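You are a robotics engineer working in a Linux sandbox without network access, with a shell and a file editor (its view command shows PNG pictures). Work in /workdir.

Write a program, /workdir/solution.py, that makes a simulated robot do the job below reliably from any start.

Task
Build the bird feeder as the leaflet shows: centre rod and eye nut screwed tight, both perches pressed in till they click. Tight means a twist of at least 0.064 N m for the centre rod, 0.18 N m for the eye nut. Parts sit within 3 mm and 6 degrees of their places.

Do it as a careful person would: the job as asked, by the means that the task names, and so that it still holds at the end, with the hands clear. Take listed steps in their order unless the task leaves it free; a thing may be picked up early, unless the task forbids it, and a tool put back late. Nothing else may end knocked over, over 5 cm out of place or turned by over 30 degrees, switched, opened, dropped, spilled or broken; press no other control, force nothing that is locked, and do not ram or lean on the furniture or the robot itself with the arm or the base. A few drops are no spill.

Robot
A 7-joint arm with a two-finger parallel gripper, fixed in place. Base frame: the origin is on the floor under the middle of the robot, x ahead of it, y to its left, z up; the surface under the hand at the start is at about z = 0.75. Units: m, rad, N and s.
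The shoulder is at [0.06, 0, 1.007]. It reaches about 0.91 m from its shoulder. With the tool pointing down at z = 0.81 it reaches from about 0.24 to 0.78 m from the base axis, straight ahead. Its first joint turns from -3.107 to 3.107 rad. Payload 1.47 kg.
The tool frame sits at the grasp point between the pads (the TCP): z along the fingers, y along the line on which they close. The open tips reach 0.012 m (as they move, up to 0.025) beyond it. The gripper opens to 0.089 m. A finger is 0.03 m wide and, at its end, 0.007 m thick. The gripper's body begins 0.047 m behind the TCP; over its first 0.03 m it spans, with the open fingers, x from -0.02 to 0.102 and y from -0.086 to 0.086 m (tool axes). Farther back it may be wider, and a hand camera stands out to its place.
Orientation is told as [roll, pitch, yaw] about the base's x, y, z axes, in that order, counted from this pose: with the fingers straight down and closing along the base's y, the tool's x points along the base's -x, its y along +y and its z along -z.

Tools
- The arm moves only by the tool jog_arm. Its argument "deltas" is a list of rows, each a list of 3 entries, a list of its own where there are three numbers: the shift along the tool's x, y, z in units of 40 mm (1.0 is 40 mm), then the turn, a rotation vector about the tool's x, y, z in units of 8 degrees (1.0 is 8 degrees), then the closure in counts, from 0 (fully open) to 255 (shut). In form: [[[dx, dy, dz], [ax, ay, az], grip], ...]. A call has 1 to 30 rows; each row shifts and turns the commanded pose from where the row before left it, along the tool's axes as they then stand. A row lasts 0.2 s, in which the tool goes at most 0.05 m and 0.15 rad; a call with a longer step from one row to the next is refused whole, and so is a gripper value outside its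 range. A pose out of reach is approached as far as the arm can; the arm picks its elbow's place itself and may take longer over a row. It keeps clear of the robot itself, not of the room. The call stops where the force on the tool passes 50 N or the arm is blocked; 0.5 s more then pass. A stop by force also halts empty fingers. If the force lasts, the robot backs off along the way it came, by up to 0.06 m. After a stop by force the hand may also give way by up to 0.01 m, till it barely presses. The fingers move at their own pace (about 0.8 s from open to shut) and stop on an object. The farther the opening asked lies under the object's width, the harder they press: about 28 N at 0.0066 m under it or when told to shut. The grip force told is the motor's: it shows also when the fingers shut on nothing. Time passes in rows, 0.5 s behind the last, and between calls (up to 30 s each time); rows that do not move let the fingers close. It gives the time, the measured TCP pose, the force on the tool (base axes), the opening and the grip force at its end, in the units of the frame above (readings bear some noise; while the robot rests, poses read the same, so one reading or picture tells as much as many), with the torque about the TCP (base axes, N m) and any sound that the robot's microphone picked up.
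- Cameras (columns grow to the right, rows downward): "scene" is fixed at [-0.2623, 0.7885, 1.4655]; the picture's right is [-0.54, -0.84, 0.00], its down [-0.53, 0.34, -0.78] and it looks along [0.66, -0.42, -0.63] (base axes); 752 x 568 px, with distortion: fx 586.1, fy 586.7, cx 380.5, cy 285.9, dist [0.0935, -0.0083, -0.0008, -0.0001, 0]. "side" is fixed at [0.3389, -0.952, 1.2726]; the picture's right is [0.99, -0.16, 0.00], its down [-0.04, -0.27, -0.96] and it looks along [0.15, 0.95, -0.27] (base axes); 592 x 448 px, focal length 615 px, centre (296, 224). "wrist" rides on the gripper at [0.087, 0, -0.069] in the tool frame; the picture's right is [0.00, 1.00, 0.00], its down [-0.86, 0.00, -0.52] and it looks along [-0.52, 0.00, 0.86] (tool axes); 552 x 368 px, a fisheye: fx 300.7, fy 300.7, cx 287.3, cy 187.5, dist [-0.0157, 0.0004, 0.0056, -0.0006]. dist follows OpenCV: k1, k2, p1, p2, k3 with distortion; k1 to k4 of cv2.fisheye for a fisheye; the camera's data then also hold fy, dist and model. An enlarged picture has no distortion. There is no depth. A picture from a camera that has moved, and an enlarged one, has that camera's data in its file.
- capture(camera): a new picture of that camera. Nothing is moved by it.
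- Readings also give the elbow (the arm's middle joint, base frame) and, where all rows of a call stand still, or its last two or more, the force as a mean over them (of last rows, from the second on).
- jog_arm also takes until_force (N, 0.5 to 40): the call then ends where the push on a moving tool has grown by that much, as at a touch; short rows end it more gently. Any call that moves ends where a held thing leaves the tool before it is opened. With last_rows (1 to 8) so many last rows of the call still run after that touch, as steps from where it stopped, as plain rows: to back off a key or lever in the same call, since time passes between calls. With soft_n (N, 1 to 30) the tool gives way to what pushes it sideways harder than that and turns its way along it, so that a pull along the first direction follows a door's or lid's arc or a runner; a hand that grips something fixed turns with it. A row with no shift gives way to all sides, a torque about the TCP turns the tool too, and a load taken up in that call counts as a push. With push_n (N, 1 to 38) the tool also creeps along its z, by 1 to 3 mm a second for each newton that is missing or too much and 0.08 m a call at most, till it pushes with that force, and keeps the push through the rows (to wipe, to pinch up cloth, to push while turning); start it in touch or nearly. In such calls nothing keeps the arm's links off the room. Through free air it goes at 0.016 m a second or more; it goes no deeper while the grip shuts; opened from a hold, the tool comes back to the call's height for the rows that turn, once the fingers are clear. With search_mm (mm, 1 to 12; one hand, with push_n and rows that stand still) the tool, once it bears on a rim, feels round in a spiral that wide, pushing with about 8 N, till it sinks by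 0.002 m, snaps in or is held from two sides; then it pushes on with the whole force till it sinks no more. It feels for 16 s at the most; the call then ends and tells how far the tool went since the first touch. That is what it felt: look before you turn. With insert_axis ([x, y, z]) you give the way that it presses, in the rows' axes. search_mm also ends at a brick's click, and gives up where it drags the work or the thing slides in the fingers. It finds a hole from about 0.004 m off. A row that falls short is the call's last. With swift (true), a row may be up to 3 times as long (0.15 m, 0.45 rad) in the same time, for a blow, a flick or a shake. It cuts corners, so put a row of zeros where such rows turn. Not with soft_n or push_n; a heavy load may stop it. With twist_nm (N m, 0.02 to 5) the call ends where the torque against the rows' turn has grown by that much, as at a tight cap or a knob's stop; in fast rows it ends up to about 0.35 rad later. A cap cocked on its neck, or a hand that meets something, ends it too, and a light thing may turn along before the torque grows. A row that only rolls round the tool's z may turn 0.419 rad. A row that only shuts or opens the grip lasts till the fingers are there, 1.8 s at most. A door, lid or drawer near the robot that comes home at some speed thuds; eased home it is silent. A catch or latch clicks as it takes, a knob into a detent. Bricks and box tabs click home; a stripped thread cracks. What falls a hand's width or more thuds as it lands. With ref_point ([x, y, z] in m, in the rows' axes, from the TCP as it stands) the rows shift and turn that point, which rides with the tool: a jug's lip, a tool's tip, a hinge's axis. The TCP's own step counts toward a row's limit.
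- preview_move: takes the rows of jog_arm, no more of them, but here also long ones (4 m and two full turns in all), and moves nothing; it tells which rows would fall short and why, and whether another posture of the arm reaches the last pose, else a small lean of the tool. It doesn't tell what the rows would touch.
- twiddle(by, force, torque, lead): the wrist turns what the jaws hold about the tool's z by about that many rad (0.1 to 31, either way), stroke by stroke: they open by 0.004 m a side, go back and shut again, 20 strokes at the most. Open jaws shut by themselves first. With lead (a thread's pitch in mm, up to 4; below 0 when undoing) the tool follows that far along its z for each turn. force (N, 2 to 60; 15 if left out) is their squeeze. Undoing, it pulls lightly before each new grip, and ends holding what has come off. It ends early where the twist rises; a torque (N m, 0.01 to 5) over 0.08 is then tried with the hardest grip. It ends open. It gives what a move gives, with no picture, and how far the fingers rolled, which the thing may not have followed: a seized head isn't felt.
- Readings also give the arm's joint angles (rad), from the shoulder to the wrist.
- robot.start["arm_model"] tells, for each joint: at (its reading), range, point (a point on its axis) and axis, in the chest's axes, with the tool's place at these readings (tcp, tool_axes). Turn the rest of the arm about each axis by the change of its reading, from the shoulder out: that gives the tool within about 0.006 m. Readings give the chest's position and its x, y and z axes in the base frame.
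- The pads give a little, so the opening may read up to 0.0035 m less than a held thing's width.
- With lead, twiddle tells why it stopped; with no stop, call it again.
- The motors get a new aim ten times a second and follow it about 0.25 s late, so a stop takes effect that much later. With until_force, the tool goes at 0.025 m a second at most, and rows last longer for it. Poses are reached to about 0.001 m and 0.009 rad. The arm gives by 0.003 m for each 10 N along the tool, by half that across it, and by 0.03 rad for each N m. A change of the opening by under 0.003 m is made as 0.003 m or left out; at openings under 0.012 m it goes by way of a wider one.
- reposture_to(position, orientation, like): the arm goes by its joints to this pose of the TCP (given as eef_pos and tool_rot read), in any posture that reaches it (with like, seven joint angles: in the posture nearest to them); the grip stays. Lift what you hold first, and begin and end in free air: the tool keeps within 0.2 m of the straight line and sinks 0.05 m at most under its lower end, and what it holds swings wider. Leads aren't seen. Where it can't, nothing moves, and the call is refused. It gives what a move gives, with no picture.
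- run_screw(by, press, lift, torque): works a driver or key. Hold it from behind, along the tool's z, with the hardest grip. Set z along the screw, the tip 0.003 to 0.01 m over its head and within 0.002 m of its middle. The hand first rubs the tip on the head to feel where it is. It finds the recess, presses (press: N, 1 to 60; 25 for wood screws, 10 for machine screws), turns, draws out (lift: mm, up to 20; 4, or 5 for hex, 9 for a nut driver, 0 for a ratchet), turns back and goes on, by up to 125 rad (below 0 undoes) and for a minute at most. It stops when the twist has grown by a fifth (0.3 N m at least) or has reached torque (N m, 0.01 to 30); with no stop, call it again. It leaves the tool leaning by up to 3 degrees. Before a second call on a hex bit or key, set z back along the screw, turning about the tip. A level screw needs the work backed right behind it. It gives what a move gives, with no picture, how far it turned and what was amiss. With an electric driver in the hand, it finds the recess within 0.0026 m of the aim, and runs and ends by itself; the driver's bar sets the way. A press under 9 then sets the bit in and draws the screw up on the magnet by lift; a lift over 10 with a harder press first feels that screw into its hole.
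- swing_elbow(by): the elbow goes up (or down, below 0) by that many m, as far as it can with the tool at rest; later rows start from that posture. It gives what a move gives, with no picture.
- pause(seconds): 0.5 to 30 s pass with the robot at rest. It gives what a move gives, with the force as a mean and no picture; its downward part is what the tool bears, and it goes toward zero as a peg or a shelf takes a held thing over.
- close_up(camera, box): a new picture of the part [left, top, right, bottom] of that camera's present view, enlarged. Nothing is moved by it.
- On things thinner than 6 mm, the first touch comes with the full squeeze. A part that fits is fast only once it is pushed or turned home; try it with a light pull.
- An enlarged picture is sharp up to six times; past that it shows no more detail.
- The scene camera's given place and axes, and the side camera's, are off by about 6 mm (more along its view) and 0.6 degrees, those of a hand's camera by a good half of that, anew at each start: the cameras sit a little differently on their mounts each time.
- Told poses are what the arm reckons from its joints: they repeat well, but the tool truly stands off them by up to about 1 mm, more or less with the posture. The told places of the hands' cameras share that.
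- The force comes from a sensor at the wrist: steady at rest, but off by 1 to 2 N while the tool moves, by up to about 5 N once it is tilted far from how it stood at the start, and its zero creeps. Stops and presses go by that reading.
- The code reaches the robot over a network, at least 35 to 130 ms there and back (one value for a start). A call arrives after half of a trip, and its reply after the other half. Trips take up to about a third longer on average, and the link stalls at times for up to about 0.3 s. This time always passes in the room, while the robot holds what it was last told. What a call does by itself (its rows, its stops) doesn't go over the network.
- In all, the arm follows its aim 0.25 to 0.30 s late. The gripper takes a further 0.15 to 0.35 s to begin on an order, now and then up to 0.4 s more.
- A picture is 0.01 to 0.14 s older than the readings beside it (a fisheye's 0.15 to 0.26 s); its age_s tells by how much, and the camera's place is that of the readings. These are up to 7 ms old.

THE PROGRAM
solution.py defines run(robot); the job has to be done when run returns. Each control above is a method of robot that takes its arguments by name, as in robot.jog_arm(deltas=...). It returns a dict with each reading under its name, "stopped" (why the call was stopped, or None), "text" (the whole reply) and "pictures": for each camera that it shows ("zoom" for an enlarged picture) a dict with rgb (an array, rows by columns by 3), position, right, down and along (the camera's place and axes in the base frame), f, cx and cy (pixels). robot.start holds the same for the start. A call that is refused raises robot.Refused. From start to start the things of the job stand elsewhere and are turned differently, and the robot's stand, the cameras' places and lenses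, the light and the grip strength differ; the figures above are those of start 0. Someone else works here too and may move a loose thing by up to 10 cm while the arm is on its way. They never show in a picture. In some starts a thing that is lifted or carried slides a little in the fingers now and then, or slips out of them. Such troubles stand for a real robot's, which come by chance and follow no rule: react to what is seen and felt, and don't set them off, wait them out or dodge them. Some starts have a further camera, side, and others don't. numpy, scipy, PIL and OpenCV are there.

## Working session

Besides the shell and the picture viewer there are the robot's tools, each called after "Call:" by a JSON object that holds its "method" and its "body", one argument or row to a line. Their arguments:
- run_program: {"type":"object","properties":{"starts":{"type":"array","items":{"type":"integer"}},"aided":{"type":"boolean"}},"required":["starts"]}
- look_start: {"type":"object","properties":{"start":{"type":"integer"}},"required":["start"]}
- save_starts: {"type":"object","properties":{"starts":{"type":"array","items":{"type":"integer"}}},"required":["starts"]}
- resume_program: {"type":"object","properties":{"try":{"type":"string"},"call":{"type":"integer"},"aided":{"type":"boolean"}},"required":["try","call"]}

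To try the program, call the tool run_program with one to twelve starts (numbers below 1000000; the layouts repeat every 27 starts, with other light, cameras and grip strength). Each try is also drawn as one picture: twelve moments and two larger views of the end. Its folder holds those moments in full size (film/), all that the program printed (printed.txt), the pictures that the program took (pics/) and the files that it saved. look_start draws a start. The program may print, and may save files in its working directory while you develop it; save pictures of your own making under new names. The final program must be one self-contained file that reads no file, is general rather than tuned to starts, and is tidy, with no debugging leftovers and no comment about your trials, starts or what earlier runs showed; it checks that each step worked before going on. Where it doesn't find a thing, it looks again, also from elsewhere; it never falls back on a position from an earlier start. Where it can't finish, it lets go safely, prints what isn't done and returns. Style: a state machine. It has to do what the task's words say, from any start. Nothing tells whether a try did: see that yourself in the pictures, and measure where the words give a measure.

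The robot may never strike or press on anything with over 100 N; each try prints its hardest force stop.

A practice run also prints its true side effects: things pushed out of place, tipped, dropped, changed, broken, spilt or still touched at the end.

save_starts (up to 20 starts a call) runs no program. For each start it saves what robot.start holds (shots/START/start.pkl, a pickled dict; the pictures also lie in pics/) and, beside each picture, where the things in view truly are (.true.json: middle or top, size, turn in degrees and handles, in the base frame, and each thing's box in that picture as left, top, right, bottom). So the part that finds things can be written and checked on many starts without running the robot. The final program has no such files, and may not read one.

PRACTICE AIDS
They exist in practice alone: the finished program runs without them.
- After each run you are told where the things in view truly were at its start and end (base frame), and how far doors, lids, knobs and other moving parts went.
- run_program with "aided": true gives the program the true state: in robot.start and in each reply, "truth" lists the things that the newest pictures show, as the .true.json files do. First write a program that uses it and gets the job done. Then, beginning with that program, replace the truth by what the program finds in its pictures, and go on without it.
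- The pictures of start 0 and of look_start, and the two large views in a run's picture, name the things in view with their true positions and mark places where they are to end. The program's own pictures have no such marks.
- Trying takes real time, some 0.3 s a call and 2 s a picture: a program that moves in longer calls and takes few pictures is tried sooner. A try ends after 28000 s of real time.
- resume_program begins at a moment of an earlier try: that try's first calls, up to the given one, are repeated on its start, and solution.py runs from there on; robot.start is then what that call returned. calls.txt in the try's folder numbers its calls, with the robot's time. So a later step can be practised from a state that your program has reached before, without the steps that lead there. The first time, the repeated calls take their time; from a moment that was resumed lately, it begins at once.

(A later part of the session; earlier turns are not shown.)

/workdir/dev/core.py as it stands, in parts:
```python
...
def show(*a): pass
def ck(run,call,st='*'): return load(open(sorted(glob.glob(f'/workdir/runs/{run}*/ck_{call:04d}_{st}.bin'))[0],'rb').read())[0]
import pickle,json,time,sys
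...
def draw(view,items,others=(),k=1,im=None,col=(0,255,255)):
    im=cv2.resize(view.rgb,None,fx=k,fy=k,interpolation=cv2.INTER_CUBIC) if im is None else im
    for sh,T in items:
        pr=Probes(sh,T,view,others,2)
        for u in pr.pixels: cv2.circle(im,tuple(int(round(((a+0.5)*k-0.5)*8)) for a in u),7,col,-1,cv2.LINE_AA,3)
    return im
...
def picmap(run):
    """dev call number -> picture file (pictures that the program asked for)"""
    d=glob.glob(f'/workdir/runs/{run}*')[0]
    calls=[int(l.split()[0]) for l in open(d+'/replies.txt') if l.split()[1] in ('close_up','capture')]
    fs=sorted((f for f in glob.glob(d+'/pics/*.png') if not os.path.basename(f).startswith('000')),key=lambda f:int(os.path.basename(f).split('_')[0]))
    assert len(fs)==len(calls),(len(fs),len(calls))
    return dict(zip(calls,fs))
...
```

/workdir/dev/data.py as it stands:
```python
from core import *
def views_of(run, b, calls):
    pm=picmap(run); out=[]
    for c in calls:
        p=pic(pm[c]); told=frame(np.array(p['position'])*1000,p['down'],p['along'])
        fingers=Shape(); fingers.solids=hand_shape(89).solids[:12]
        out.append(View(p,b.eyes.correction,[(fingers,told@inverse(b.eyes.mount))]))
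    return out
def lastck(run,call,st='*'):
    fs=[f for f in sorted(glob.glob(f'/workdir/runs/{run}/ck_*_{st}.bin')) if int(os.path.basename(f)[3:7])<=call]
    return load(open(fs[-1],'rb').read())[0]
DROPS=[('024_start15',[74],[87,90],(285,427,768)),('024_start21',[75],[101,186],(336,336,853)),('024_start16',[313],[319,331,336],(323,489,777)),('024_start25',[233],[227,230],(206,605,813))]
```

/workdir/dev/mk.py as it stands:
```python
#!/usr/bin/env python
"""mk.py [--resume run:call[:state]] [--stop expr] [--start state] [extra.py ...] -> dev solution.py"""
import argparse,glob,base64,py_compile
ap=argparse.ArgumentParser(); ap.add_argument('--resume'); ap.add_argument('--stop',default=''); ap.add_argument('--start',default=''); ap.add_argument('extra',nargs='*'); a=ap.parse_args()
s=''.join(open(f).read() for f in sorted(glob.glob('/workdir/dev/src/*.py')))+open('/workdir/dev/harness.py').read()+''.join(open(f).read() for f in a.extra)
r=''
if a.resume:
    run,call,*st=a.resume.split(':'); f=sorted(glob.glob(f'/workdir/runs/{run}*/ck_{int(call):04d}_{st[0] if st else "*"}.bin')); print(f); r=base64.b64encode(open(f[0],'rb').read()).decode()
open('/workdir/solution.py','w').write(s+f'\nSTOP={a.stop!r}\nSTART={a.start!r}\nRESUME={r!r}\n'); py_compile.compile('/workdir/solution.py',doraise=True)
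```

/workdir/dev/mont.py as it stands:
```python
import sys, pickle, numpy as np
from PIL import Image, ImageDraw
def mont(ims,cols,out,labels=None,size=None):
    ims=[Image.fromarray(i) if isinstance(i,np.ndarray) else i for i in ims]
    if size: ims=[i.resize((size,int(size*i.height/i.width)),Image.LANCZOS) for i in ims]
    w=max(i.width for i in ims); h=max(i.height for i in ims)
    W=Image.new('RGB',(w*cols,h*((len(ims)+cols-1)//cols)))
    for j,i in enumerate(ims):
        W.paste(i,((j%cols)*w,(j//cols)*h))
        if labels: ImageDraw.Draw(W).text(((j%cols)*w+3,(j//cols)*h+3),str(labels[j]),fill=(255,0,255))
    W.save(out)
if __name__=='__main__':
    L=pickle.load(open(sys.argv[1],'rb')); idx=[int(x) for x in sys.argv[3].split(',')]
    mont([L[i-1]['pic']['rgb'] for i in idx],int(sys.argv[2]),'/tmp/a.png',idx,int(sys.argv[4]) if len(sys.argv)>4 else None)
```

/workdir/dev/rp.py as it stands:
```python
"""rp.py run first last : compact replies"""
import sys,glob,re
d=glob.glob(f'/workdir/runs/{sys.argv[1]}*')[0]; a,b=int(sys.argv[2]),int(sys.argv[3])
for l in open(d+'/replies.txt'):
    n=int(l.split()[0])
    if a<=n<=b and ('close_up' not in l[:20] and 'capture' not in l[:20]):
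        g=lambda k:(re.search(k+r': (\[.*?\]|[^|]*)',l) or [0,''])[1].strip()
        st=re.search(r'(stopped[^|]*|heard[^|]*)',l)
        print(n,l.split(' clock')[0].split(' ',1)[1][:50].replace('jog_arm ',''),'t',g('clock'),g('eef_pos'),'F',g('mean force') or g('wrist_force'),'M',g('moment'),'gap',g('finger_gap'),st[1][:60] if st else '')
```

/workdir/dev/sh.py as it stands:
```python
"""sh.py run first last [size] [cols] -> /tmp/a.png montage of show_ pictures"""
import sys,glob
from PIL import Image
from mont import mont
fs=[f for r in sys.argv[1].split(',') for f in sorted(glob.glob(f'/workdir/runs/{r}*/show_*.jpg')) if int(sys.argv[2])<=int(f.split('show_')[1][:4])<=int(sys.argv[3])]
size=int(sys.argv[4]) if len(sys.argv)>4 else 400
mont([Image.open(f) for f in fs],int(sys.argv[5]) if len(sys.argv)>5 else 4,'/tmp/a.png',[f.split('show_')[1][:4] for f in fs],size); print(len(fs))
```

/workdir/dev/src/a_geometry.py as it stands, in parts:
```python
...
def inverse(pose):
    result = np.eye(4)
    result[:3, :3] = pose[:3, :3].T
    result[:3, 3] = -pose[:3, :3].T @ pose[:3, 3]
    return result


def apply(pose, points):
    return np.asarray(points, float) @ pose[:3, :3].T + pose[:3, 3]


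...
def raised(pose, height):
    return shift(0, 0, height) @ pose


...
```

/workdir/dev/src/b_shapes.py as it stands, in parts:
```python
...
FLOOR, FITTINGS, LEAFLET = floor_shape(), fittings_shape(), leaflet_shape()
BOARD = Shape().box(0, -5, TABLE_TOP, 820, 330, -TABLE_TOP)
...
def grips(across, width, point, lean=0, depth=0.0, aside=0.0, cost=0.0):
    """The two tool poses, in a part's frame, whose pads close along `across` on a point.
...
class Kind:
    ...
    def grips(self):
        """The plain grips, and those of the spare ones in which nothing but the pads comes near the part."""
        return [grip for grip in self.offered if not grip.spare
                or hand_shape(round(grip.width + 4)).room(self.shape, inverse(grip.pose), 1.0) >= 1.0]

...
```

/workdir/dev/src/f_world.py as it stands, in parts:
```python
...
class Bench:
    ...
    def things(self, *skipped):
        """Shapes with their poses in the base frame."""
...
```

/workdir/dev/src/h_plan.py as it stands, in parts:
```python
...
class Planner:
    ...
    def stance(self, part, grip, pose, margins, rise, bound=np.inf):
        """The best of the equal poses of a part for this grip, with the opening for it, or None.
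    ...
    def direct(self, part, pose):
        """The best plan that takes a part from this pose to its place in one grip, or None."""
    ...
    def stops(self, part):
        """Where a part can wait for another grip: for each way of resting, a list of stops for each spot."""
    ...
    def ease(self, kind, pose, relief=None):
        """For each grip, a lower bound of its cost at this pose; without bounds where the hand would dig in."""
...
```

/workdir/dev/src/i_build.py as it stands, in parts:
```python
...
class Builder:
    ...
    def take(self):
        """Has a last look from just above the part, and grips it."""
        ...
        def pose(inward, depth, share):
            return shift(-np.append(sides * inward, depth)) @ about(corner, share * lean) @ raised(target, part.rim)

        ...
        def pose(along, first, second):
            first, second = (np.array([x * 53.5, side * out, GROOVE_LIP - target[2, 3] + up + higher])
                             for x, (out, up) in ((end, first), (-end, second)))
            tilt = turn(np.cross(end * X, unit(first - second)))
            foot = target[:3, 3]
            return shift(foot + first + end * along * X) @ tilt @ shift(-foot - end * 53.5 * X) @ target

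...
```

```bash
cd /workdir/dev; cat > t30.py <<'EOF'
from data import *
from PIL import Image
b=ck('026_start0',531,'recover'); part=b.part; B=b.bench.board; ims=[]
others=[*b.bench.things(part,FLOOR),(FLOOR,raised(B,-1))]
for v in b.views[:6]:
    im=draw(v,[(part.shape,B@part.place)],others,2); im=draw(v,[(part.shape,b.bench.pose(part))],others,2,im,(255,0,255)); ims.append(Image.fromarray(im))
b=ck('026_start2',362,'take'); part=b.part; B=b.bench.board; others=b.bench.things(part,BOARD)
for v in b.views[:2]:
    im=draw(v,[(part.shape,B@part.rack)],others,2); im=draw(v,[(part.shape,b.bench.pose(part))],others,2,im,(255,0,255)); ims.append(Image.fromarray(im))
mont([ims[k] for k in (0,3,4,5,6,7)],2,'/tmp/a.png',None,800)
EOF
python t30.py
```

```text
(no output)
```

View /tmp/a.png

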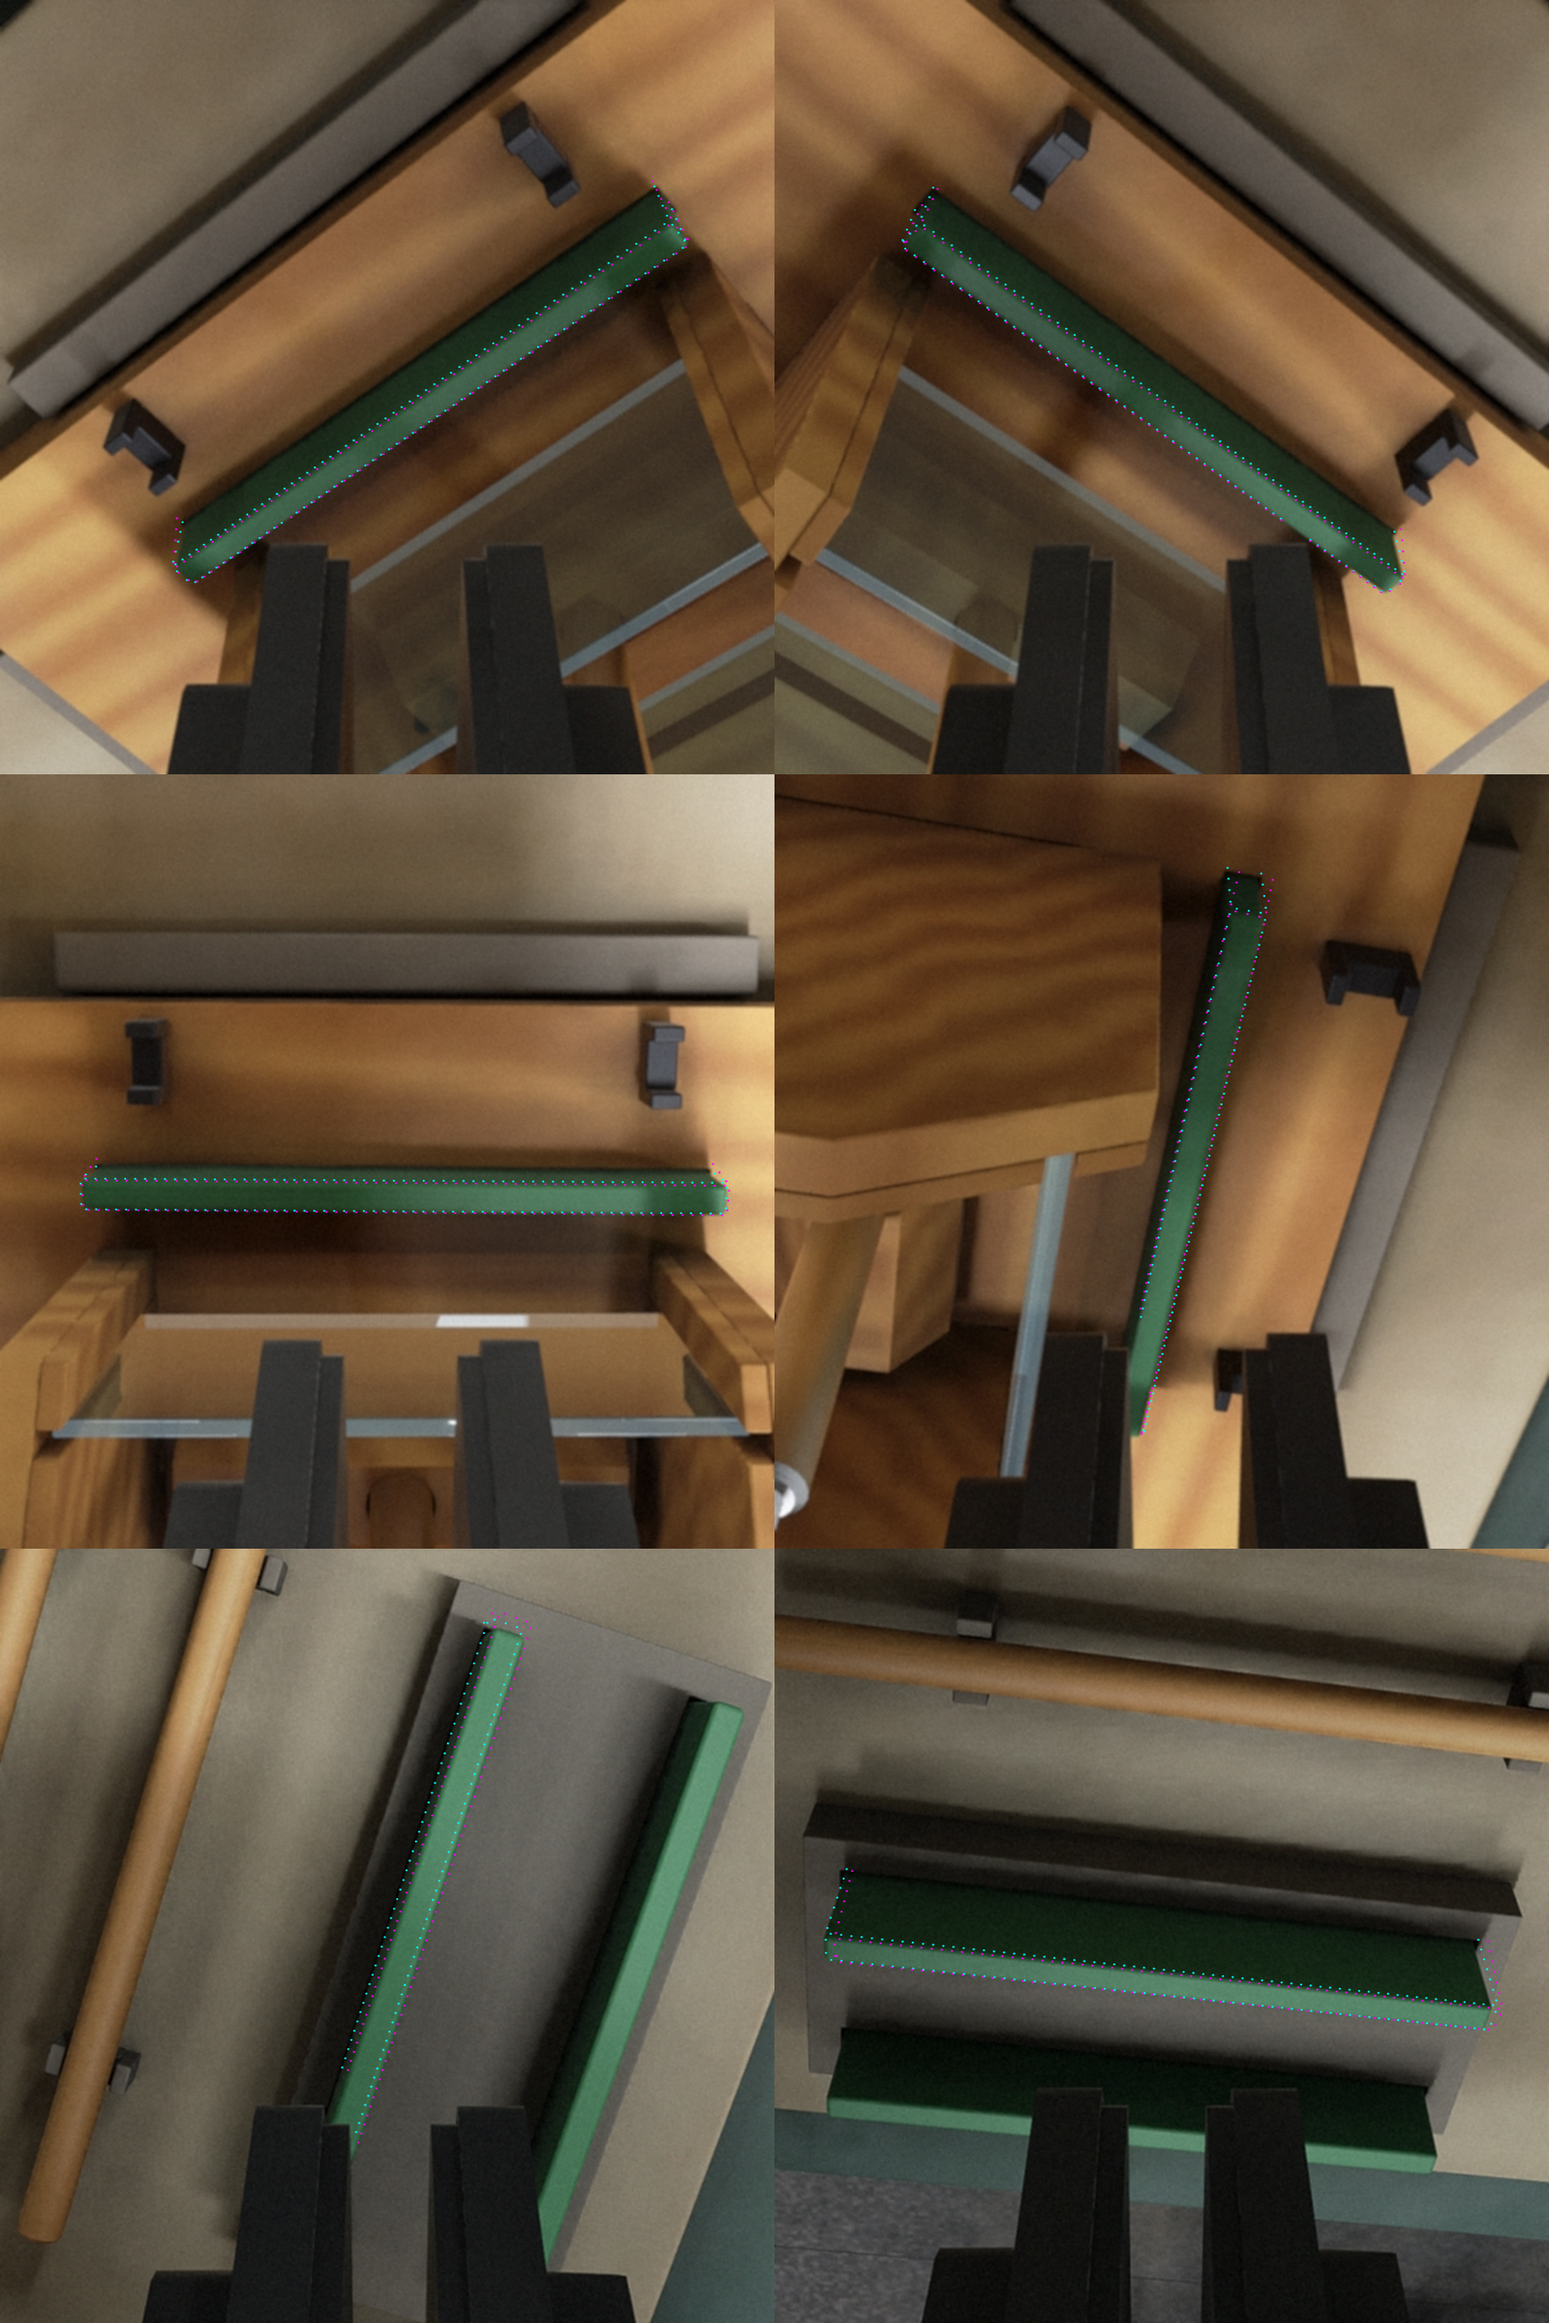

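```bash
cd /workdir/dev; sed -n '/\[429\]/,/\[594\]/p' /workdir/runs/026_start2/trace.txt | grep -v "floor 0\|^    find" | cut -c1-165 | head -80; python rp.py 026_start2 540 547;  python rp.py 026_start2 429 436; python rp.py 026_start23 414 422
```

```text
    [429] t=694 take first trough board
    [429] t=694 drag first trough board
    NOTE drag [-22.2   81.01  -0.01] [-0.17 -0.3  -0.94]
    [436] t=718 locate first trough board
    close [(261, 0.47, 0.5), (248, 0.54, 0.42), (225, 0.51, 0.4)]
    moved [ 23.96 -56.21  46.1  141.18  -0.02  -0.06] TRUE [ -5.   -2.3 -11.1] tilt 0/150
    SETBACK it has moved
    [446] t=734 recover first trough board
    [448] t=742 locate first trough board
    close [(299, 0.45, 0.59), (245, 0.49, 0.45), (224, 0.43, 0.47)]
    moved [  -6.53   -5.81   37.65 -158.7     0.38   -1.65] TRUE [ 1.2  2.4 -1.6] tilt 0/9
    [458] t=757 take first trough board
    [458] t=757 drag first trough board
    NOTE drag [-48.47  82.86   0.05] [-0.09 -0.33 -0.94]
    [465] t=788 locate first trough board
    close [(319, 1.28, 0.67), (269, 1.28, 0.57), (235, 1.19, 0.53)]
    moved [  47.44  -70.27    3.6     9.22  -40.77 -174.61] TRUE [ -5.2  -5.5 -12.9] tilt 0/36
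    SETBACK it has moved
    [477] t=811 recover first trough board
    [480] t=818 locate first trough board
    close [(291, 0.45, 0.58), (248, 0.4, 0.55), (243, 0.5, 0.43)]
    moved [  8.77  -5.64  -9.76 -25.81  -5.98  -0.44] TRUE [ 1.2  1.6 -3.5] tilt 0/10
    [489] t=835 take first trough board
    plan 4.26 True False 6 [70.    0.   15.47] [-0.34  0.   -0.94] 0.00 [0.02 0.17 0.99] [0. 0. 1.]
    hover 0.52 [-0.12  0.98  0.   -0.01  0.   -0.11]
    gap 6.40 [-0.2  -2.78  1.08] [-0.49  0.3  -0.27 -0.03 -0.12 -0.01] None
    [495] t=849 lift first trough board
    in hand 0.63 0.69 195.00 [0.06 0.01 0.  ] [-0.77  0.    4.03  0.    0.35 -0.  ] TRUE [ 1.   0.9 -3.9] tilt 2/10
    [500] t=852 carry first trough board
    [503] t=863 line_up first trough board
    in hand 0.79 0.82 114.00 [ 0.02 -0.01  0.  ] [-6.77  0.    8.01  0.    2.92 -0.  ] TRUE [-0.2 -2.3 -3. ] tilt 8/0
    [508] t=864 tilt_in first trough board
    stage 11.99 [ -2.81  -2.23  12.32 -12.3    2.08   0.24] [ 0.7 -2.   1.1] 6.00 stopped in row 2: th
    stage 10.73 [ -0.66   2.08  11.06 -12.22   2.46   0.38] [-0.7 -1.3  6.8] 6.40 
    stage 9.67 [ 0.69  4.15  9.67  0.34  0.46 -0.16] [ 0.3 -0.5  9.6] 6.00 
    down 9.27 [ 1.11  4.62  9.27  0.5   0.46 -0.22] [ 1.6 -1.1 14.7] 6.00 
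    SETBACK it does not go in
    [513] t=872 recover first trough board
    [514] t=873 measure first trough board
    in hand 0.29 0.67 376.93 [0.39 0.39 0.18] [-1.77  0.    7.    0.   10.56 -0.  ] TRUE [ 1.  -5.4  7.7] tilt 45/32
    NOTE mended False [-260. -125.    0.]
    [521] t=881 carry first trough board
    [524] t=886 line_up first trough board
    in hand 0.55 0.56 321.00 [ 0.02 -0.06 -0.09] [ 3.06  0.    2.56  0.    0.46 -0.  ] TRUE [ 3.8 -3.4  0.4] tilt 19/0
    [528] t=887 set_down first trough board
    set -0.22 [-0.31 -0.24 -0.22 -0.09  0.01  0.18] [ 0.7 -1.8  1. ] 5.60 stopped in row 18: t
    [531] t=895 locate first trough board
    close [(972, 1.21, 0.73), (942, 1.15, 0.67), (921, 1.18, 0.64)]
    moved [  0.14  -7.59   2.84 -86.94  -0.56   0.57] TRUE [-0.  -0.4  0. ] tilt 90/87
    [540] t=914 take first trough board
    [540] t=914 drag first trough board
    NOTE drag [50.64 51.18 -0.14] [ 0.  0. -1.]
    [547] t=941 locate first trough board
    close [(845, 0.88, 0.79), (818, 0.85, 0.79), (785, 0.8, 0.8)]
    moved [-72.     1.18  27.5  177.14  -0.09   0.01] TRUE [ 0.1 -0.1  0.6] tilt 90/90
    SETBACK it has moved
    [556] t=960 recover first trough board
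    [558] t=966 locate first trough board
    close [(1185, 1.28, 0.76), (1183, 1.28, 0.76), (1055, 1.29, 0.67)]
    moved [  0.18   0.09  27.73  -0.18 179.8    0.17] TRUE [ 0.1 -0.5  0.4] tilt 90/90
    [567] t=982 take first trough board
    [567] t=982 drag first trough board
    NOTE drag [42.2  42.65 -0.11] [ 0.  0. -1.]
    [574] t=1010 locate first trough board
    close [(859, 0.91, 0.77), (843, 1.03, 0.73), (809, 0.97, 0.68)]
    moved [60.94 -0.08  0.25  0.22 -0.62  0.19] TRUE [ 0.4 -0.9  0.8] tilt 90/90
    SETBACK it has moved
    [583] t=1028 recover first trough board
    [585] t=1035 locate first trough board
    close [(999, 1.24, 0.73), (999, 1.29, 0.63), (981, 1.21, 0.73)]
    moved [-0.16 -0.01  0.19 -2.67 -0.04  0.18] TRUE [ 0.4 -1.1  0.1] tilt 90/87
    [594] t=1050 take first trough board
415 {} 30 t 694.5 [0.4269, 0.3936, 0.8446] F [-0.4, -0.7, 0.2] M [0.08, -0.05, 0.03] gap 0.0 
416 {} 1 t 695.3 [0.4282, 0.3945, 0.846] F [-0.6, -0.6, 0.4] M [0.06, -0.08, 0.02] gap 0.0 
417 {} 2 t 696.4 [0.4282, 0.3948, 0.8463] F [-0.32, -0.56, 0.37] M [0.06, -0.04, 0.02] gap 0.0 
418 {'until_force': 3} 25 t 701.1 [0.4283, 0.3951, 0.8202] F [0.1, -0.3, 1.0] M [0.01, 0.03, 0.03] gap 0.0 stopped in row 21: the force on the tool changed by as much 
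419 {'push_n': 5} 30 t 707.7 [0.472, 0.3856, 0.8062] F [-23.0, 1.3, 7.8] M [0.03, 0.12, -0.09] gap 0.0 
420 {'push_n': 5} 30 t 714.4 [0.5245, 0.3729, 0.8065] F [-30.4, 1.7, 7.2] M [0.12, 0.28, -0.16] gap 0.0 
421 {'push_n': 5} 18 t 718.6 [0.5639, 0.3634, 0.8065] F [-25.3, 3.4, 7.1] M [0.03, 0.24, -0.13] gap 0.0 
422 {} 5 t 720.3 [0.579, 0.3546, 0.8374] F [-0.6, -0.3, 0.6] M [0.04, -0.06, 0.03] gap 0.0 
```

```bash
cd /workdir/dev; sed -i "s#d=glob.glob(f'/workdir/runs/{sys.argv\[1\]}\*')\[0\]#d=sorted(glob.glob(f'/workdir/runs/{sys.argv[1]}*'))[0]#" rp.py; sed -i "s#d=glob.glob(f'/workdir/runs/{run}\*')\[0\]#d=sorted(glob.glob(f'/workdir/runs/{run}*'))[0]#; s#glob.glob(f'/workdir/runs/{run}\*/ck_{call:04d}_{st}.bin')#glob.glob(f'/workdir/runs/{run}/ck_{call:04d}_{st}.bin')#" core.py; sed -i "s#runs/{run}\*/ck_#runs/{run}/ck_#" mk.py; sed -i "s#runs/{r}\*/show_#runs/{r}/show_#" sh.py; python rp.py 026_start2 540 547;  python rp.py 026_start2 429 436; grep "^54[56] " /workdir/runs/026_start2/replies.txt | cut -c1-900; cat > t25.py <<'EOF'
from data import *
b=ck('026_start2',540,'take'); part=b.part; part.fumbled=[]; pl=b.planner; kind=part.kind; print(part.pose.round(2))
ways=pl.stops(part); print([ [len(s) for s in w] for w in ways])
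Zs=[i for i,g in enumerate(kind.grips) if g.width==28]; print(len(kind.grips),len(Zs))
flat=ways[1][0][0].put; ef=pl.ease(kind,flat)
ok=[i for i in Zs if np.isfinite(ef[i])]; print('flat ok',len(ok), 'here',sum(pl.take(part,kind.grips[i],b.bench.pose(part)) is not None for i in ok))
for w in ways[2:]:
    st=w[0][0]; e=pl.ease(kind,st.put); good=[i for i in ok if np.isfinite(e[i]) and pl.stance(part,kind.grips[i],st.put,(4,2),36)]
    print(' nook',apply(inverse(b.bench.board),st.put[:3,3]),'ease',sum(np.isfinite(e[ok])),'concrete',len(good),'direct after',pl.direct(part,st.settled) is not None, sum(pl.take(part,g,st.settled) is not None for g in kind.plain_grips))
    for i in good[:3]:
        g=kind.grips[i]; print('     ',np.array(g.point),g.pose[:3,2],g.cost,[sum(pl.take(part,g,s.put) is not None for s in sp) for sp in ways[1]])
EOF
python t25.py
```

```text
541 {} 24 t 924.5 [0.08, 0.4902, 0.8865] F [0.6, -1.8, 1.0] M [0.29, 0.08, -0.03] gap 0.0 
542 {} 2 t 925.5 [0.0801, 0.4906, 0.817] F [0.5, -1.7, 1.0] M [0.27, 0.07, -0.03] gap 0.0 
543 {} 2 t 926.5 [0.0801, 0.4904, 0.8174] F [0.51, -1.93, 1.22] M [0.31, 0.06, -0.03] gap 0.0 
544 {'until_force': 3} 24 t 931.0 [0.0797, 0.4922, 0.7922] F [0.5, -2.0, 1.1] M [0.31, 0.07, -0.02] gap 0.0 stopped in row 19: the force on the tool changed by as much 
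545 {'push_n': 5} 30 t 937.6 [0.1408, 0.4918, 0.7915] F [0.5, -2.2, 3.6] M [0.28, 0.07, -0.03] gap 0.0 
546 {'push_n': 5} 6 t 939.5 [0.1521, 0.4923, 0.7864] F [0.3, -1.9, 1.3] M [0.3, 0.04, -0.02] gap 0.0 
547 {} 5 t 941.1 [0.1516, 0.4927, 0.8163] F [0.6, -2.0, 1.0] M [0.31, 0.07, -0.02] gap 0.0 
430 {} 11 t 699.7 [0.3808, 0.438, 0.8435] F [0.1, -1.8, 1.3] M [0.33, -0.03, -0.05] gap 0.0 
431 {} 2 t 700.8 [0.3805, 0.438, 0.8436] F [0.29, -1.7, 0.73] M [0.29, 0.02, -0.07] gap 0.0 
432 {'until_force': 3} 24 t 705.3 [0.3809, 0.4388, 0.819] F [0.4, -1.6, 1.1] M [0.27, 0.02, -0.07] gap 0.0 stopped in row 20: the force on the tool changed by as much 
433 {'push_n': 5} 30 t 712.0 [0.4067, 0.4835, 0.7954] F [0.5, -1.6, 0.6] M [0.27, 0.05, -0.08] gap 0.0 
434 {'push_n': 5} 12 t 715.0 [0.4161, 0.4999, 0.7896] F [-3.6, -9.2, 10.1] M [0.08, 0.13, -0.08] gap 0.0 
435 {} 5 t 716.6 [0.4162, 0.5015, 0.8166] F [0.6, -1.8, 0.4] M [0.29, 0.06, -0.09] gap 0.0 
436 {} 1 t 717.5 [0.4171, 0.4998, 0.8185] F [0.6, -1.7, 0.5] M [0.28, 0.06, -0.08] gap 0.0 
545 jog_arm {'push_n': 5} 30 clock: 937.6 | eef_pos: [0.1408, 0.4918, 0.7915] | tool_rot: [0.003, -0.002, -0.002] | wrist_force: [0.5, -2.2, 3.6] | moment: [0.28, 0.07, -0.03] | finger_gap: 0.0 | grip_force: 22.5 | joint angles: [1.15, 0.372, 0.262, 2.128, -0.159, 0.658, -1.618] | elbow: [0.11, 0.146, 1.262] | joints allow a turn about the tool's z of: [5.061, -1.92] | chest position: [-0.0, -0.0, 1.0069] | chest axes: [[1.0, 0.0, 0.0], [0.0, 1.0, 0.0], [0.0, 0.0, 1.0]]
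546 jog_arm {'push_n': 5} 6 clock: 939.5 | eef_pos: [0.1521, 0.4923, 0.7864] | tool_rot: [0.003, -0.004, 0.0] | wrist_force: [0.3, -1.9, 1.3] | moment: [0.3, 0.04, -0.02] | finger_gap: 0.0 | grip_force: 22.9 | joint angles: [1.134, 0.387, 0.257, 2.121, -0.164, 0.648, -1.637] | elbow: [0.115, 0.149, 1.2591] | joints allow a turn about the tool's z of: [5.061, -1.92] | chest position: [-0.0, -0.0, 1.0069] | chest axes: [[1.0, 0.0, 0.0], [0.0, 1.0, 0.0], [0.0, 0.0, 1.0]]
[[   0.69   -0.04   -0.72 -254.5 ]
 [   0.72    0.04    0.69 -130.24]
 [  -0.     -1.      0.05    2.83]
 [   0.      0.      0.      1.  ]]
[[6, 6, 3, 3, 4], [6, 6, 2, 2, 2]]
2850 2358
flat ok 228 here 180
```

```bash
cd /workdir/dev; sed -n '/locate eye nut/,/\[86[0-9]\]/p' /workdir/runs/026_start25/trace.txt | grep -v "^    find" | cut -c1-200 | head -70; for r in 0 15 26; do grep -B14 "carry eye nut" /workdir/runs/026_start$r/trace.txt | grep -E "plan|gap|in hand" | head -3 | cut -c1-200; done
```

```text
    [664] t=1011 locate eye nut
    close [(377, 1.25, 0.67), (369, 1.25, 0.72), (361, 1.19, 0.67)]
    moved [ -0.58   0.27  -0.44  -0.41  -0.03 179.98] TRUE [-1.2 -0.2  0.4] tilt 104/102
    [672] t=1026 take eye nut
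    plan 9.44 False False 32.80 [ 0.   0.  30.3] [ 0.    0.91 -0.42] 0.00 [-0.   -0.98 -0.22] [0. 0. 1.]
    hover 0.53 [-0.48  0.8   0.2  -0.11  0.05 -0.7 ]
    gap 32.90 [-0.73 -0.31 -0.11] [-0.29  0.32  0.43 -0.02 -0.21  0.12] None
    [678] t=1040 lift eye nut
    in hand 0.71 0.78 64.43 [ 0.07 -0.2  -0.46] [-1.72  0.    1.66  0.   -2.77  0.  ] TRUE [-0.6 -0.5  0.1] tilt 104/102
    [683] t=1043 carry eye nut
    [688] t=1055 line_up eye nut
    in hand 0.64 0.64 168.11 [ 0.   -0.13 -0.22] [ 0.09  0.   -0.18  0.   -1.51 -0.  ] TRUE [-0.4 -0.5  1.1] tilt 1/0
    [692] t=1056 set_down eye nut
    set -0.23 [ 0.18 -0.33 -0.23 -0.33  0.02  0.1 ] [ 0.1  0.4 -0.5] 32.90 stopped in row 17: t
    [695] t=1064 locate eye nut
    close [(352, 0.97, 0.81), (352, 0.97, 0.81), (327, 0.98, 0.82)]
    moved [ 0.12 -1.5  -0.36  0.09  0.08  4.79] TRUE [-0.3  0.   1. ] tilt 0/0
    [702] t=1075 take eye nut
    plan 0.00 True False 5.60 [ 0  0 19] [ 0.  0. -1.] 0.00 [-0.  0.  1.] [-0.  0.  1.]
    hover 0.72 [-0.09  0.43  0.02 -0.14 -0.06  1.14]
    gap 6.00 [-0.69  0.13 -0.12] [-0.24  0.31  0.    0.08 -0.04 -0.11] None
    [711] t=1090 lift eye nut
    in hand 0.79 0.79 58.80 [ 0.  -0.  -0.4] [-0.66  0.    0.51  0.   -0.98  0.  ] TRUE [-0.4 -0.2  0.5] tilt 0/0
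    [716] t=1093 carry eye nut
    [723] t=1104 line_up eye nut
    floor 0.95 144.00 [-0.15  0.84 -0.33  0.    0.   -0.1 ]
    in hand 0.69 0.69 58.28 [ 0.01 -0.2  -0.14] [ 1.72 -0.   -0.59 -0.   -3.69 -0.  ] TRUE [-0.4  0.6  0.2] tilt 0/0
    [728] t=1105 lower eye nut
    down 0.00 [ 0.54 -0.71  0.01 -0.09 -0.02  0.06] [-0.5  0.1 -0.2] 6.00 stopped in row 7: th
    [729] t=1108 centre_grip eye nut
    [729] t=1108 screw eye nut
    stroke 1 0.831 [-0.03, -0.11, 0.04] -0.90 [  -0.13   -0.43   -0.9    -0.03   -0.15 -179.82] [-1.4  0.5 -2.4] 6.00 
    stroke 2 1.499 [-0.07, -0.09, 0.05] -1.00 [  0.04  -0.35  -1.     0.12   0.01 141.88] [-1.2  2.  -3.5] 6.00 
    stroke 13 0.518 [-0.05, -0.07, -0.01] -6.40 [   0.38   -0.5    -6.4     0.01    0.01 -162.17] [-1.8  0.9 -0.2] 6.00 stopped in row 12: t
    [778] t=1231 tighten eye nut
    twist -0.04 [(7, 5), (9, 7), (8, 6), (10, 8), (9, 7), (12, 9), (12, 11), (13, 10), (13, 10), (17, 11), (16, 11), (20, 13), (20, 13), (18, 12), (18, 10), (20, 13), (18, 12), (19, 17), (24, 14), (22
    [833] t=1285 release eye nut
    [835] t=1288 check eye nut
    floor 0.68 124.00 [ 0.12  1.48 -0.   -0.   -0.   -0.28]
    check 3 0.70 265.85 [1.35 1.22 4.32 1.73 0.14 1.23] TRUE [-0.2  7.3 -0.8] tilt 3/0
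    check 4 0.68 456.81 [ 1.41  1.21  4.42  1.74 -0.06  1.26] TRUE [-0.2  7.3 -0.8] tilt 3/0
    check 5 0.68 575.70 [ 1.45  1.2   4.45  1.68 -0.46  1.22] TRUE [-0.2  7.3 -0.8] tilt 3/0
    check 6 0.67 734.47 [ 1.46  1.17  4.53  1.64 -1.15  1.24] TRUE [-0.2  7.3 -0.8] tilt 3/0
    SETBACK it does not sit in its place
    [861] t=1343 recover eye nut
    [863] t=1346 locate eye nut
    seen at 0.69 0.78 [ 0.5   0.26 -0.03  0.38 -0.94 -0.11]
    moved [-0.09  0.38 -0.29  0.41 -0.95 -0.75] TRUE [-0.7  9.  -5.1] tilt 3/3
    [869] t=1354 take eye nut
    [913] t=1427 locate eye nut
    seen at 0.74 0.78 [ 0.09  0.39  0.62 -0.08 -0.59 -0.01]
    moved [-0.65 -0.87  0.84 -0.07 -0.6  -0.08] TRUE [-0.8  9.2 -5. ] tilt 3/3
    [919] t=1435 take eye nut
    plan 0.01 True False 5.60 [ 0  0 19] [ 0.  0. -1.] 0.00 [0.01 0.05 1.  ] [ 0. -0.  1.]
    hover 0.67 [-0.28  0.4  -0.12  0.13 -0.08 -1.07]
    gap 6.00 [-1.19 -0.42 -0.03] [-1.3  -0.13  0.46  0.06  0.11 -0.2 ] None
    [924] t=1443 screw eye nut
    stroke 15 -1.751 [-0.06, -0.07, -0.2] -1.70 [ 0.65 -3.15 -1.67 -2.85 -0.19 -0.8 ] [-1.1  0.  -0.1] 6.00 stopped in row 2: th
    [925] t=1444 tighten eye nut
    twist -0.04 [(39, 27)]
    [927] t=1446 release eye nut
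    [930] t=1450 check eye nut
    floor 0.65 165.44 [-0.17 -0.17 -0.02  0.   -0.   -0.01]
    check 3 0.73 280.59 [-0.38  1.4   4.21  2.64 -0.91  0.11] TRUE [-0.2  7.3 -0.8] tilt 3/0
    check 4 0.70 466.60 [ 0.22  1.77  4.57  2.69 -0.97  0.14] TRUE [-0.2  7.3 -0.8] tilt 3/0
    check 5 0.62 579.48 [ 0.37  1.59  4.03  2.97  0.16 -0.23] TRUE [-0.2  7.3 -0.8] tilt 3/0
    check 6 0.67 716.30 [ 0.21  1.7   4.44  2.79 -0.93  0.4 ] TRUE [-0.2  7.3 -0.8] tilt 3/0
    SETBACK it does not sit in its place
    [952] t=1495 recover eye nut
    [954] t=1498 locate eye nut
    plan 4.74 False False 18 [ 0  0 -3] [ 0.  1. -0.] 0.00 [-0.1  -0.96 -0.28] [ 0. -1.  0.]
    gap 17.90 [0.05 1.09 0.71] [ 0.62  0.59 -0.34  0.03 -0.06 -0.11] None
    in hand 0.74 0.75 125.64 [ 0.    0.01 -0.44] [-0.75 -0.    1.19 -0.   -1.19  0.  ] TRUE [ 0.  -0.6 -0.6] tilt 106/106
    plan 9.23 False True 46.70 [ 0.    0.   23.35] [0.5  0.87 0.  ] 0.00 [-0.54 -0.84  0.07] [ 0. -1.  0.]
    gap 46.80 [ 0.25  1.11 -0.05] [-0.29  0.4   0.16  0.08 -0.18 -0.04] None
    in hand 0.76 0.75 151.73 [-0.01 -0.35 -0.5  -0.01 -0.01 -0.01 -0.01 -0.01] [ 1.59 -0.   -1.    0.   -0.65 -0.  ] TRUE [-2.2  0.3  0.5] tilt 88/86
    plan 5.22 False False 18 [ 0  0 -3] [-0.26  0.97 -0.  ] 0.00 [ 0.   -0.98 -0.21] [ 0. -1.  0.]
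    gap 16.80 [ 0.13 -0.04 -0.39] [ 0.1   0.61  0.73  0.02 -0.08  0.06] None
    in hand 0.50 0.67 104.59 [ 0.16  0.02 -0.11] [-3.94  0.    1.43 -0.   -0.44  0.  ] TRUE [-0.   2.2 -0.7] tilt 101/103
```

```bash
cd /workdir/dev; python rp.py 026_start25 772 835 | cut -c1-130; grep -h "twist" /workdir/runs/026_start*/trace.txt | cut -c1-330 | head -24
```

```text
772 {} 1 t 1216.0 [0.4038, 0.3894, 0.9455] F [-0.7, 0.2, -0.3] M [-0.02, -0.07, 0.04] gap 0.0439 
773 {} 1 t 1217.6 [0.4037, 0.3894, 0.9455] F [-0.98, 0.1, -0.28] M [-0.02, -0.01, 0.05] gap 0.006 
774 {'twist_nm': 0.10300000000000001} 16 t 1221.4 [0.4035, 0.3898, 0.9449] F [0.5, 3.7, -0.1] M [-0.01, -0.08, 0.08] gap 0.006 
775 {} 1 t 1223.2 [0.4034, 0.3892, 0.9449] F [-0.16, 1.5, -0.26] M [-0.01, -0.06, 0.04] gap 0.0439 
776 {} 8 t 1225.4 [0.4038, 0.3894, 0.9449] F [-0.6, -0.1, -0.3] M [0.01, -0.06, 0.05] gap 0.0439 
777 {} 1 t 1227.0 [0.4038, 0.3892, 0.9448] F [-1.05, 0.03, -0.35] M [0.0, -0.05, 0.02] gap 0.006 
778 {'twist_nm': 0.10300000000000001} 16 t 1231.0 [0.4032, 0.3896, 0.9445] F [-1.8, 0.9, -0.2] M [-0.05, -0.07, -0.01] gap 0.006 s
779 {} 2 t 1232.2 [0.4032, 0.3898, 0.9447] F [-0.8, 0.1, -0.1] M [0.03, -0.06, 0.11] gap 0.006 
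780 {} 1 t 1233.0 [0.4032, 0.3898, 0.9447] F [-0.86, 0.18, -0.09] M [-0.05, -0.15, 0.09] gap 0.006 
781 {} 2 t 1234.0 [0.4033, 0.3899, 0.9447] F [-0.8, 0.2, 0.0] M [-0.03, -0.08, 0.13] gap 0.006 
782 {} 1 t 1234.8 [0.4033, 0.3899, 0.9447] F [-0.77, 0.36, -0.26] M [-0.01, -0.1, 0.11] gap 0.006 
783 {} 2 t 1235.8 [0.4043, 0.3907, 0.9484] F [2.9, 4.7, 6.0] M [-0.31, 0.17, 0.12] gap 0.0069 
784 {} 1 t 1236.6 [0.4043, 0.3907, 0.9484] F [2.81, 4.67, 6.08] M [-0.35, 0.21, 0.1] gap 0.0064 
785 {} 2 t 1237.6 [0.4042, 0.3907, 0.9484] F [4.1, 3.8, 6.7] M [-0.48, 0.13, 0.14] gap 0.0064 
786 {} 1 t 1238.5 [0.4042, 0.3906, 0.9484] F [3.95, 3.69, 6.62] M [-0.49, 0.11, 0.12] gap 0.0064 
787 {} 2 t 1239.5 [0.4043, 0.3909, 0.9483] F [3.9, 3.4, 6.7] M [-0.45, 0.15, 0.13] gap 0.0064 
788 {} 1 t 1240.3 [0.4043, 0.3909, 0.9482] F [3.83, 3.38, 6.47] M [-0.46, 0.13, 0.11] gap 0.0064 
789 {} 2 t 1241.3 [0.4043, 0.3908, 0.9482] F [4.0, 3.5, 6.8] M [-0.46, 0.15, 0.16] gap 0.0064 
790 {} 1 t 1242.1 [0.4042, 0.3908, 0.9482] F [3.94, 3.45, 6.73] M [-0.47, 0.19, 0.13] gap 0.0064 
791 {} 2 t 1243.1 [0.4042, 0.3908, 0.9482] F [4.2, 3.5, 7.2] M [-0.45, 0.22, 0.16] gap 0.0064 
792 {} 1 t 1244.0 [0.4043, 0.3907, 0.9482] F [3.14, 3.51, 7.04] M [-0.55, 0.21, 0.15] gap 0.0064 
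793 {} 2 t 1245.0 [0.4044, 0.3907, 0.9482] F [2.3, 3.5, 6.7] M [-0.45, 0.24, 0.17] gap 0.0064 
794 {} 1 t 1245.8 [0.4044, 0.3907, 0.9482] F [2.2, 3.37, 6.72] M [-0.41, 0.24, 0.14] gap 0.0064 
795 {} 2 t 1246.8 [0.4043, 0.3905, 0.9481] F [2.4, 3.2, 6.8] M [-0.32, 0.34, 0.17] gap 0.0064 
796 {} 1 t 1247.6 [0.4043, 0.3904, 0.9481] F [2.33, 3.24, 6.69] M [-0.33, 0.36, 0.14] gap 0.0064 
797 {} 2 t 1248.6 [0.4041, 0.3898, 0.9485] F [4.4, 2.8, 6.5] M [-0.35, 0.24, 0.21] gap 0.0064 
798 {} 1 t 1249.4 [0.4041, 0.3897, 0.9485] F [4.32, 3.04, 6.8] M [-0.35, 0.24, 0.15] gap 0.0064 
799 {} 2 t 1250.4 [0.4043, 0.3899, 0.9484] F [2.3, 0.8, 6.9] M [-0.31, 0.33, 0.2] gap 0.0064 
800 {} 1 t 1251.2 [0.4042, 0.3899, 0.9484] F [2.55, 0.65, 6.89] M [-0.3, 0.34, 0.15] gap 0.0064 
801 {} 2 t 1252.3 [0.4043, 0.3898, 0.9484] F [2.7, 1.0, 6.8] M [-0.35, 0.27, 0.24] gap 0.0064 
802 {} 1 t 1253.1 [0.4042, 0.3898, 0.9484] F [2.75, 0.61, 6.88] M [-0.32, 0.3, 0.17] gap 0.006 
803 {} 2 t 1254.2 [0.4043, 0.3897, 0.9484] F [2.7, 0.9, 7.2] M [-0.28, 0.35, 0.24] gap 0.006 
804 {} 1 t 1255.0 [0.4042, 0.3897, 0.9483] F [2.47, 0.89, 6.78] M [-0.29, 0.31, 0.17] gap 0.006 
805 {} 2 t 1256.0 [0.4043, 0.3897, 0.9483] F [2.7, 0.8, 6.9] M [-0.29, 0.21, 0.22] gap 0.006 
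806 {} 1 t 1257.0 [0.4043, 0.3896, 0.9483] F [2.66, 0.72, 6.75] M [-0.26, 0.23, 0.16] gap 0.006 
807 {} 2 t 1258.0 [0.4043, 0.3897, 0.9483] F [2.2, 0.2, 6.4] M [-0.11, 0.11, 0.22] gap 0.006 
808 {} 1 t 1258.8 [0.4042, 0.3897, 0.9483] F [2.38, 0.22, 6.34] M [-0.09, 0.12, 0.14] gap 0.006 
809 {} 2 t 1259.8 [0.4042, 0.3896, 0.9483] F [2.3, 0.3, 4.5] M [-0.07, 0.09, 0.24] gap 0.006 
810 {} 1 t 1260.6 [0.4042, 0.3896, 0.9483] F [2.08, 0.44, 4.52] M [-0.05, 0.07, 0.17] gap 0.006 
811 {} 2 t 1261.6 [0.4042, 0.3896, 0.9483] F [2.5, 0.2, 4.7] M [-0.08, 0.06, 0.22] gap 0.006 
812 {} 1 t 1262.4 [0.4042, 0.3896, 0.9483] F [2.34, 0.16, 4.75] M [-0.06, 0.09, 0.16] gap 0.006 
813 {} 2 t 1263.5 [0.4042, 0.3896, 0.9483] F [2.2, 0.2, 4.8] M [-0.13, 0.0, 0.23] gap 0.006 
814 {} 1 t 1264.3 [0.4042, 0.3896, 0.9483] F [2.15, -0.01, 4.68] M [-0.11, 0.01, 0.21] gap 0.006 
815 {} 2 t 1265.4 [0.4041, 0.3896, 0.9482] F [1.7, -0.4, 4.5] M [-0.04, 0.03, 0.28] gap 0.006 
816 {} 1 t 1266.2 [0.4041, 0.3896, 0.9482] F [1.97, -0.24, 4.66] M [-0.07, 0.01, 0.18] gap 0.006 
817 {} 1 t 1268.1 [0.4042, 0.3895, 0.9482] F [-0.62, 0.0, -0.02] M [0.03, -0.08, 0.04] gap 0.0439 
818 {} 8 t 1270.3 [0.4034, 0.389, 0.9443] F [-0.8, -0.3, 0.0] M [0.02, -0.09, 0.02] gap 0.0439 
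819 {} 1 t 1271.7 [0.4032, 0.3891, 0.9469] F [-0.7, -0.27, 2.19] M [-0.03, -0.1, 0.12] gap 0.006 
820 {} 2 t 1272.7 [0.4032, 0.3893, 0.9469] F [-0.7, -0.7, 3.5] M [-0.12, -0.05, 0.26] gap 0.006 
821 {} 1 t 1273.7 [0.4032, 0.3893, 0.9469] F [-0.91, -0.78, 3.12] M [-0.12, -0.07, 0.17] gap 0.006 
822 {} 2 t 1274.7 [0.4031, 0.3894, 0.9469] F [-1.7, -1.3, 3.0] M [-0.13, -0.13, 0.27] gap 0.006 
823 {} 1 t 1275.5 [0.4031, 0.3894, 0.9469] F [-1.47, -1.07, 2.94] M [-0.13, -0.11, 0.2] gap 0.006 
824 {} 2 t 1276.5 [0.4032, 0.3895, 0.9469] F [-1.4, -0.8, 3.3] M [-0.17, -0.33, 0.32] gap 0.006 
825 {} 1 t 1277.3 [0.4032, 0.3895, 0.9469] F [-1.32, -0.63, 3.16] M [-0.18, -0.31, 0.23] gap 0.006 
826 {} 2 t 1278.3 [0.4032, 0.3896, 0.9469] F [-1.1, -0.9, 3.4] M [-0.35, -0.19, 0.31] gap 0.006 
827 {} 1 t 1279.2 [0.4032, 0.3896, 0.9469] F [-1.05, -0.78, 3.19] M [-0.37, -0.17, 0.24] gap 0.006 
828 {} 2 t 1280.2 [0.4033, 0.3896, 0.9469] F [-0.9, -0.7, 3.3] M [-0.41, -0.15, 0.32] gap 0.0064 
829 {} 1 t 1281.0 [0.4034, 0.3896, 0.9468] F [-1.08, -0.61, 3.12] M [-0.41, -0.16, 0.24] gap 0.0064 
830 {} 2 t 1282.0 [0.4033, 0.3896, 0.9468] F [-1.0, -0.5, 3.3] M [-0.42, -0.25, 0.34] gap 0.0064 
831 {} 1 t 1282.8 [0.4034, 0.3896, 0.9468] F [-0.86, -0.19, 3.43] M [-0.4, -0.22, 0.25] gap 0.0064 
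832 {} 2 t 1283.8 [0.4033, 0.3898, 0.9468] F [-0.7, -0.5, 3.3] M [-0.46, -0.18, 0.36] gap 0.0064 
833 {} 1 t 1284.7 [0.4034, 0.3898, 0.9468] F [-0.92, -0.54, 3.32] M [-0.45, -0.2, 0.28] gap 0.0064 
834 {} 1 t 1286.0 [0.4033, 0.3901, 0.9466] F [-0.79, 0.26, 2.95] M [-0.01, -0.06, 0.04] gap 0.0097 
835 {} 5 t 1287.6 [0.4029, 0.3896, 0.9748] F [-0.7, 0.2, -0.4] M [-0.03, -0.07, 0.03] gap 0.0099 
    twist -0.00 [(10, 8), (13, 9), (16, 14)]
    twist -0.03 [(9, 6), (10, 8), (14, 10), (15, 12), (17, 14), (17, 15), (17, 15), (21, 17), (23, 20), (23, 20), (25, 26)]
    twist 0.00 [(11, 7), (10, 8), (9, 9)]
    twist 0.01 [(9, 8), (9, 8), (12, 8), (14, 10), (15, 12), (18, 14), (17, 16), (17, 17), (19, 16), (24, 19), (25, 22), (28, 22), (25, 22), (28, 23), (28, 25)]
    twist -0.01 [(14, 13)]
    twist -0.01 [(8, 6), (7, 7), (14, 10), (12, 10), (15, 12), (17, 15), (19, 16), (20, 21), (23, 22), (24, 22), (27, 23), (27, 25)]
    twist -0.01 [(7, 6), (10, 8), (12, 9), (14, 13)]
    twist -0.01 [(9, 6), (10, 6), (15, 11)]
    twist -0.01 [(12, 9)]
    twist -0.04 [(7, 5), (9, 7), (8, 6), (10, 8), (9, 7), (12, 9), (12, 11), (13, 10), (13, 10), (17, 11), (16, 11), (20, 13), (20, 13), (18, 12), (18, 10), (20, 13), (18, 12), (19, 17), (24, 14), (22, 13), (23, 16), (28, 19), (27, 20), (28, 20), (30, 21), (32, 24)]
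    twist -0.04 [(31, 18), (30, 20), (33, 20), (32, 22), (35, 23), (36, 25)]
    twist -0.04 [(39, 27)]
    twist -0.04 [(44, 29)]
    twist -0.04 [(47, 31)]
    twist -0.04 [(40, 30)]
    twist -0.05 [(71, 64)]
    twist -0.05 [(75, 74)]
    twist -0.05 [(73, 74)]
    twist -0.05 [(74, 72)]
    twist -0.05 [(70, 73)]
    twist -0.05 [(75, 69)]
    twist -0.05 [(74, 73)]
    twist -0.05 [(73, 74)]
    twist 0.01 [(9, 6), (9, 5), (8, 5), (8, 7), (11, 8), (16, 14)]
```

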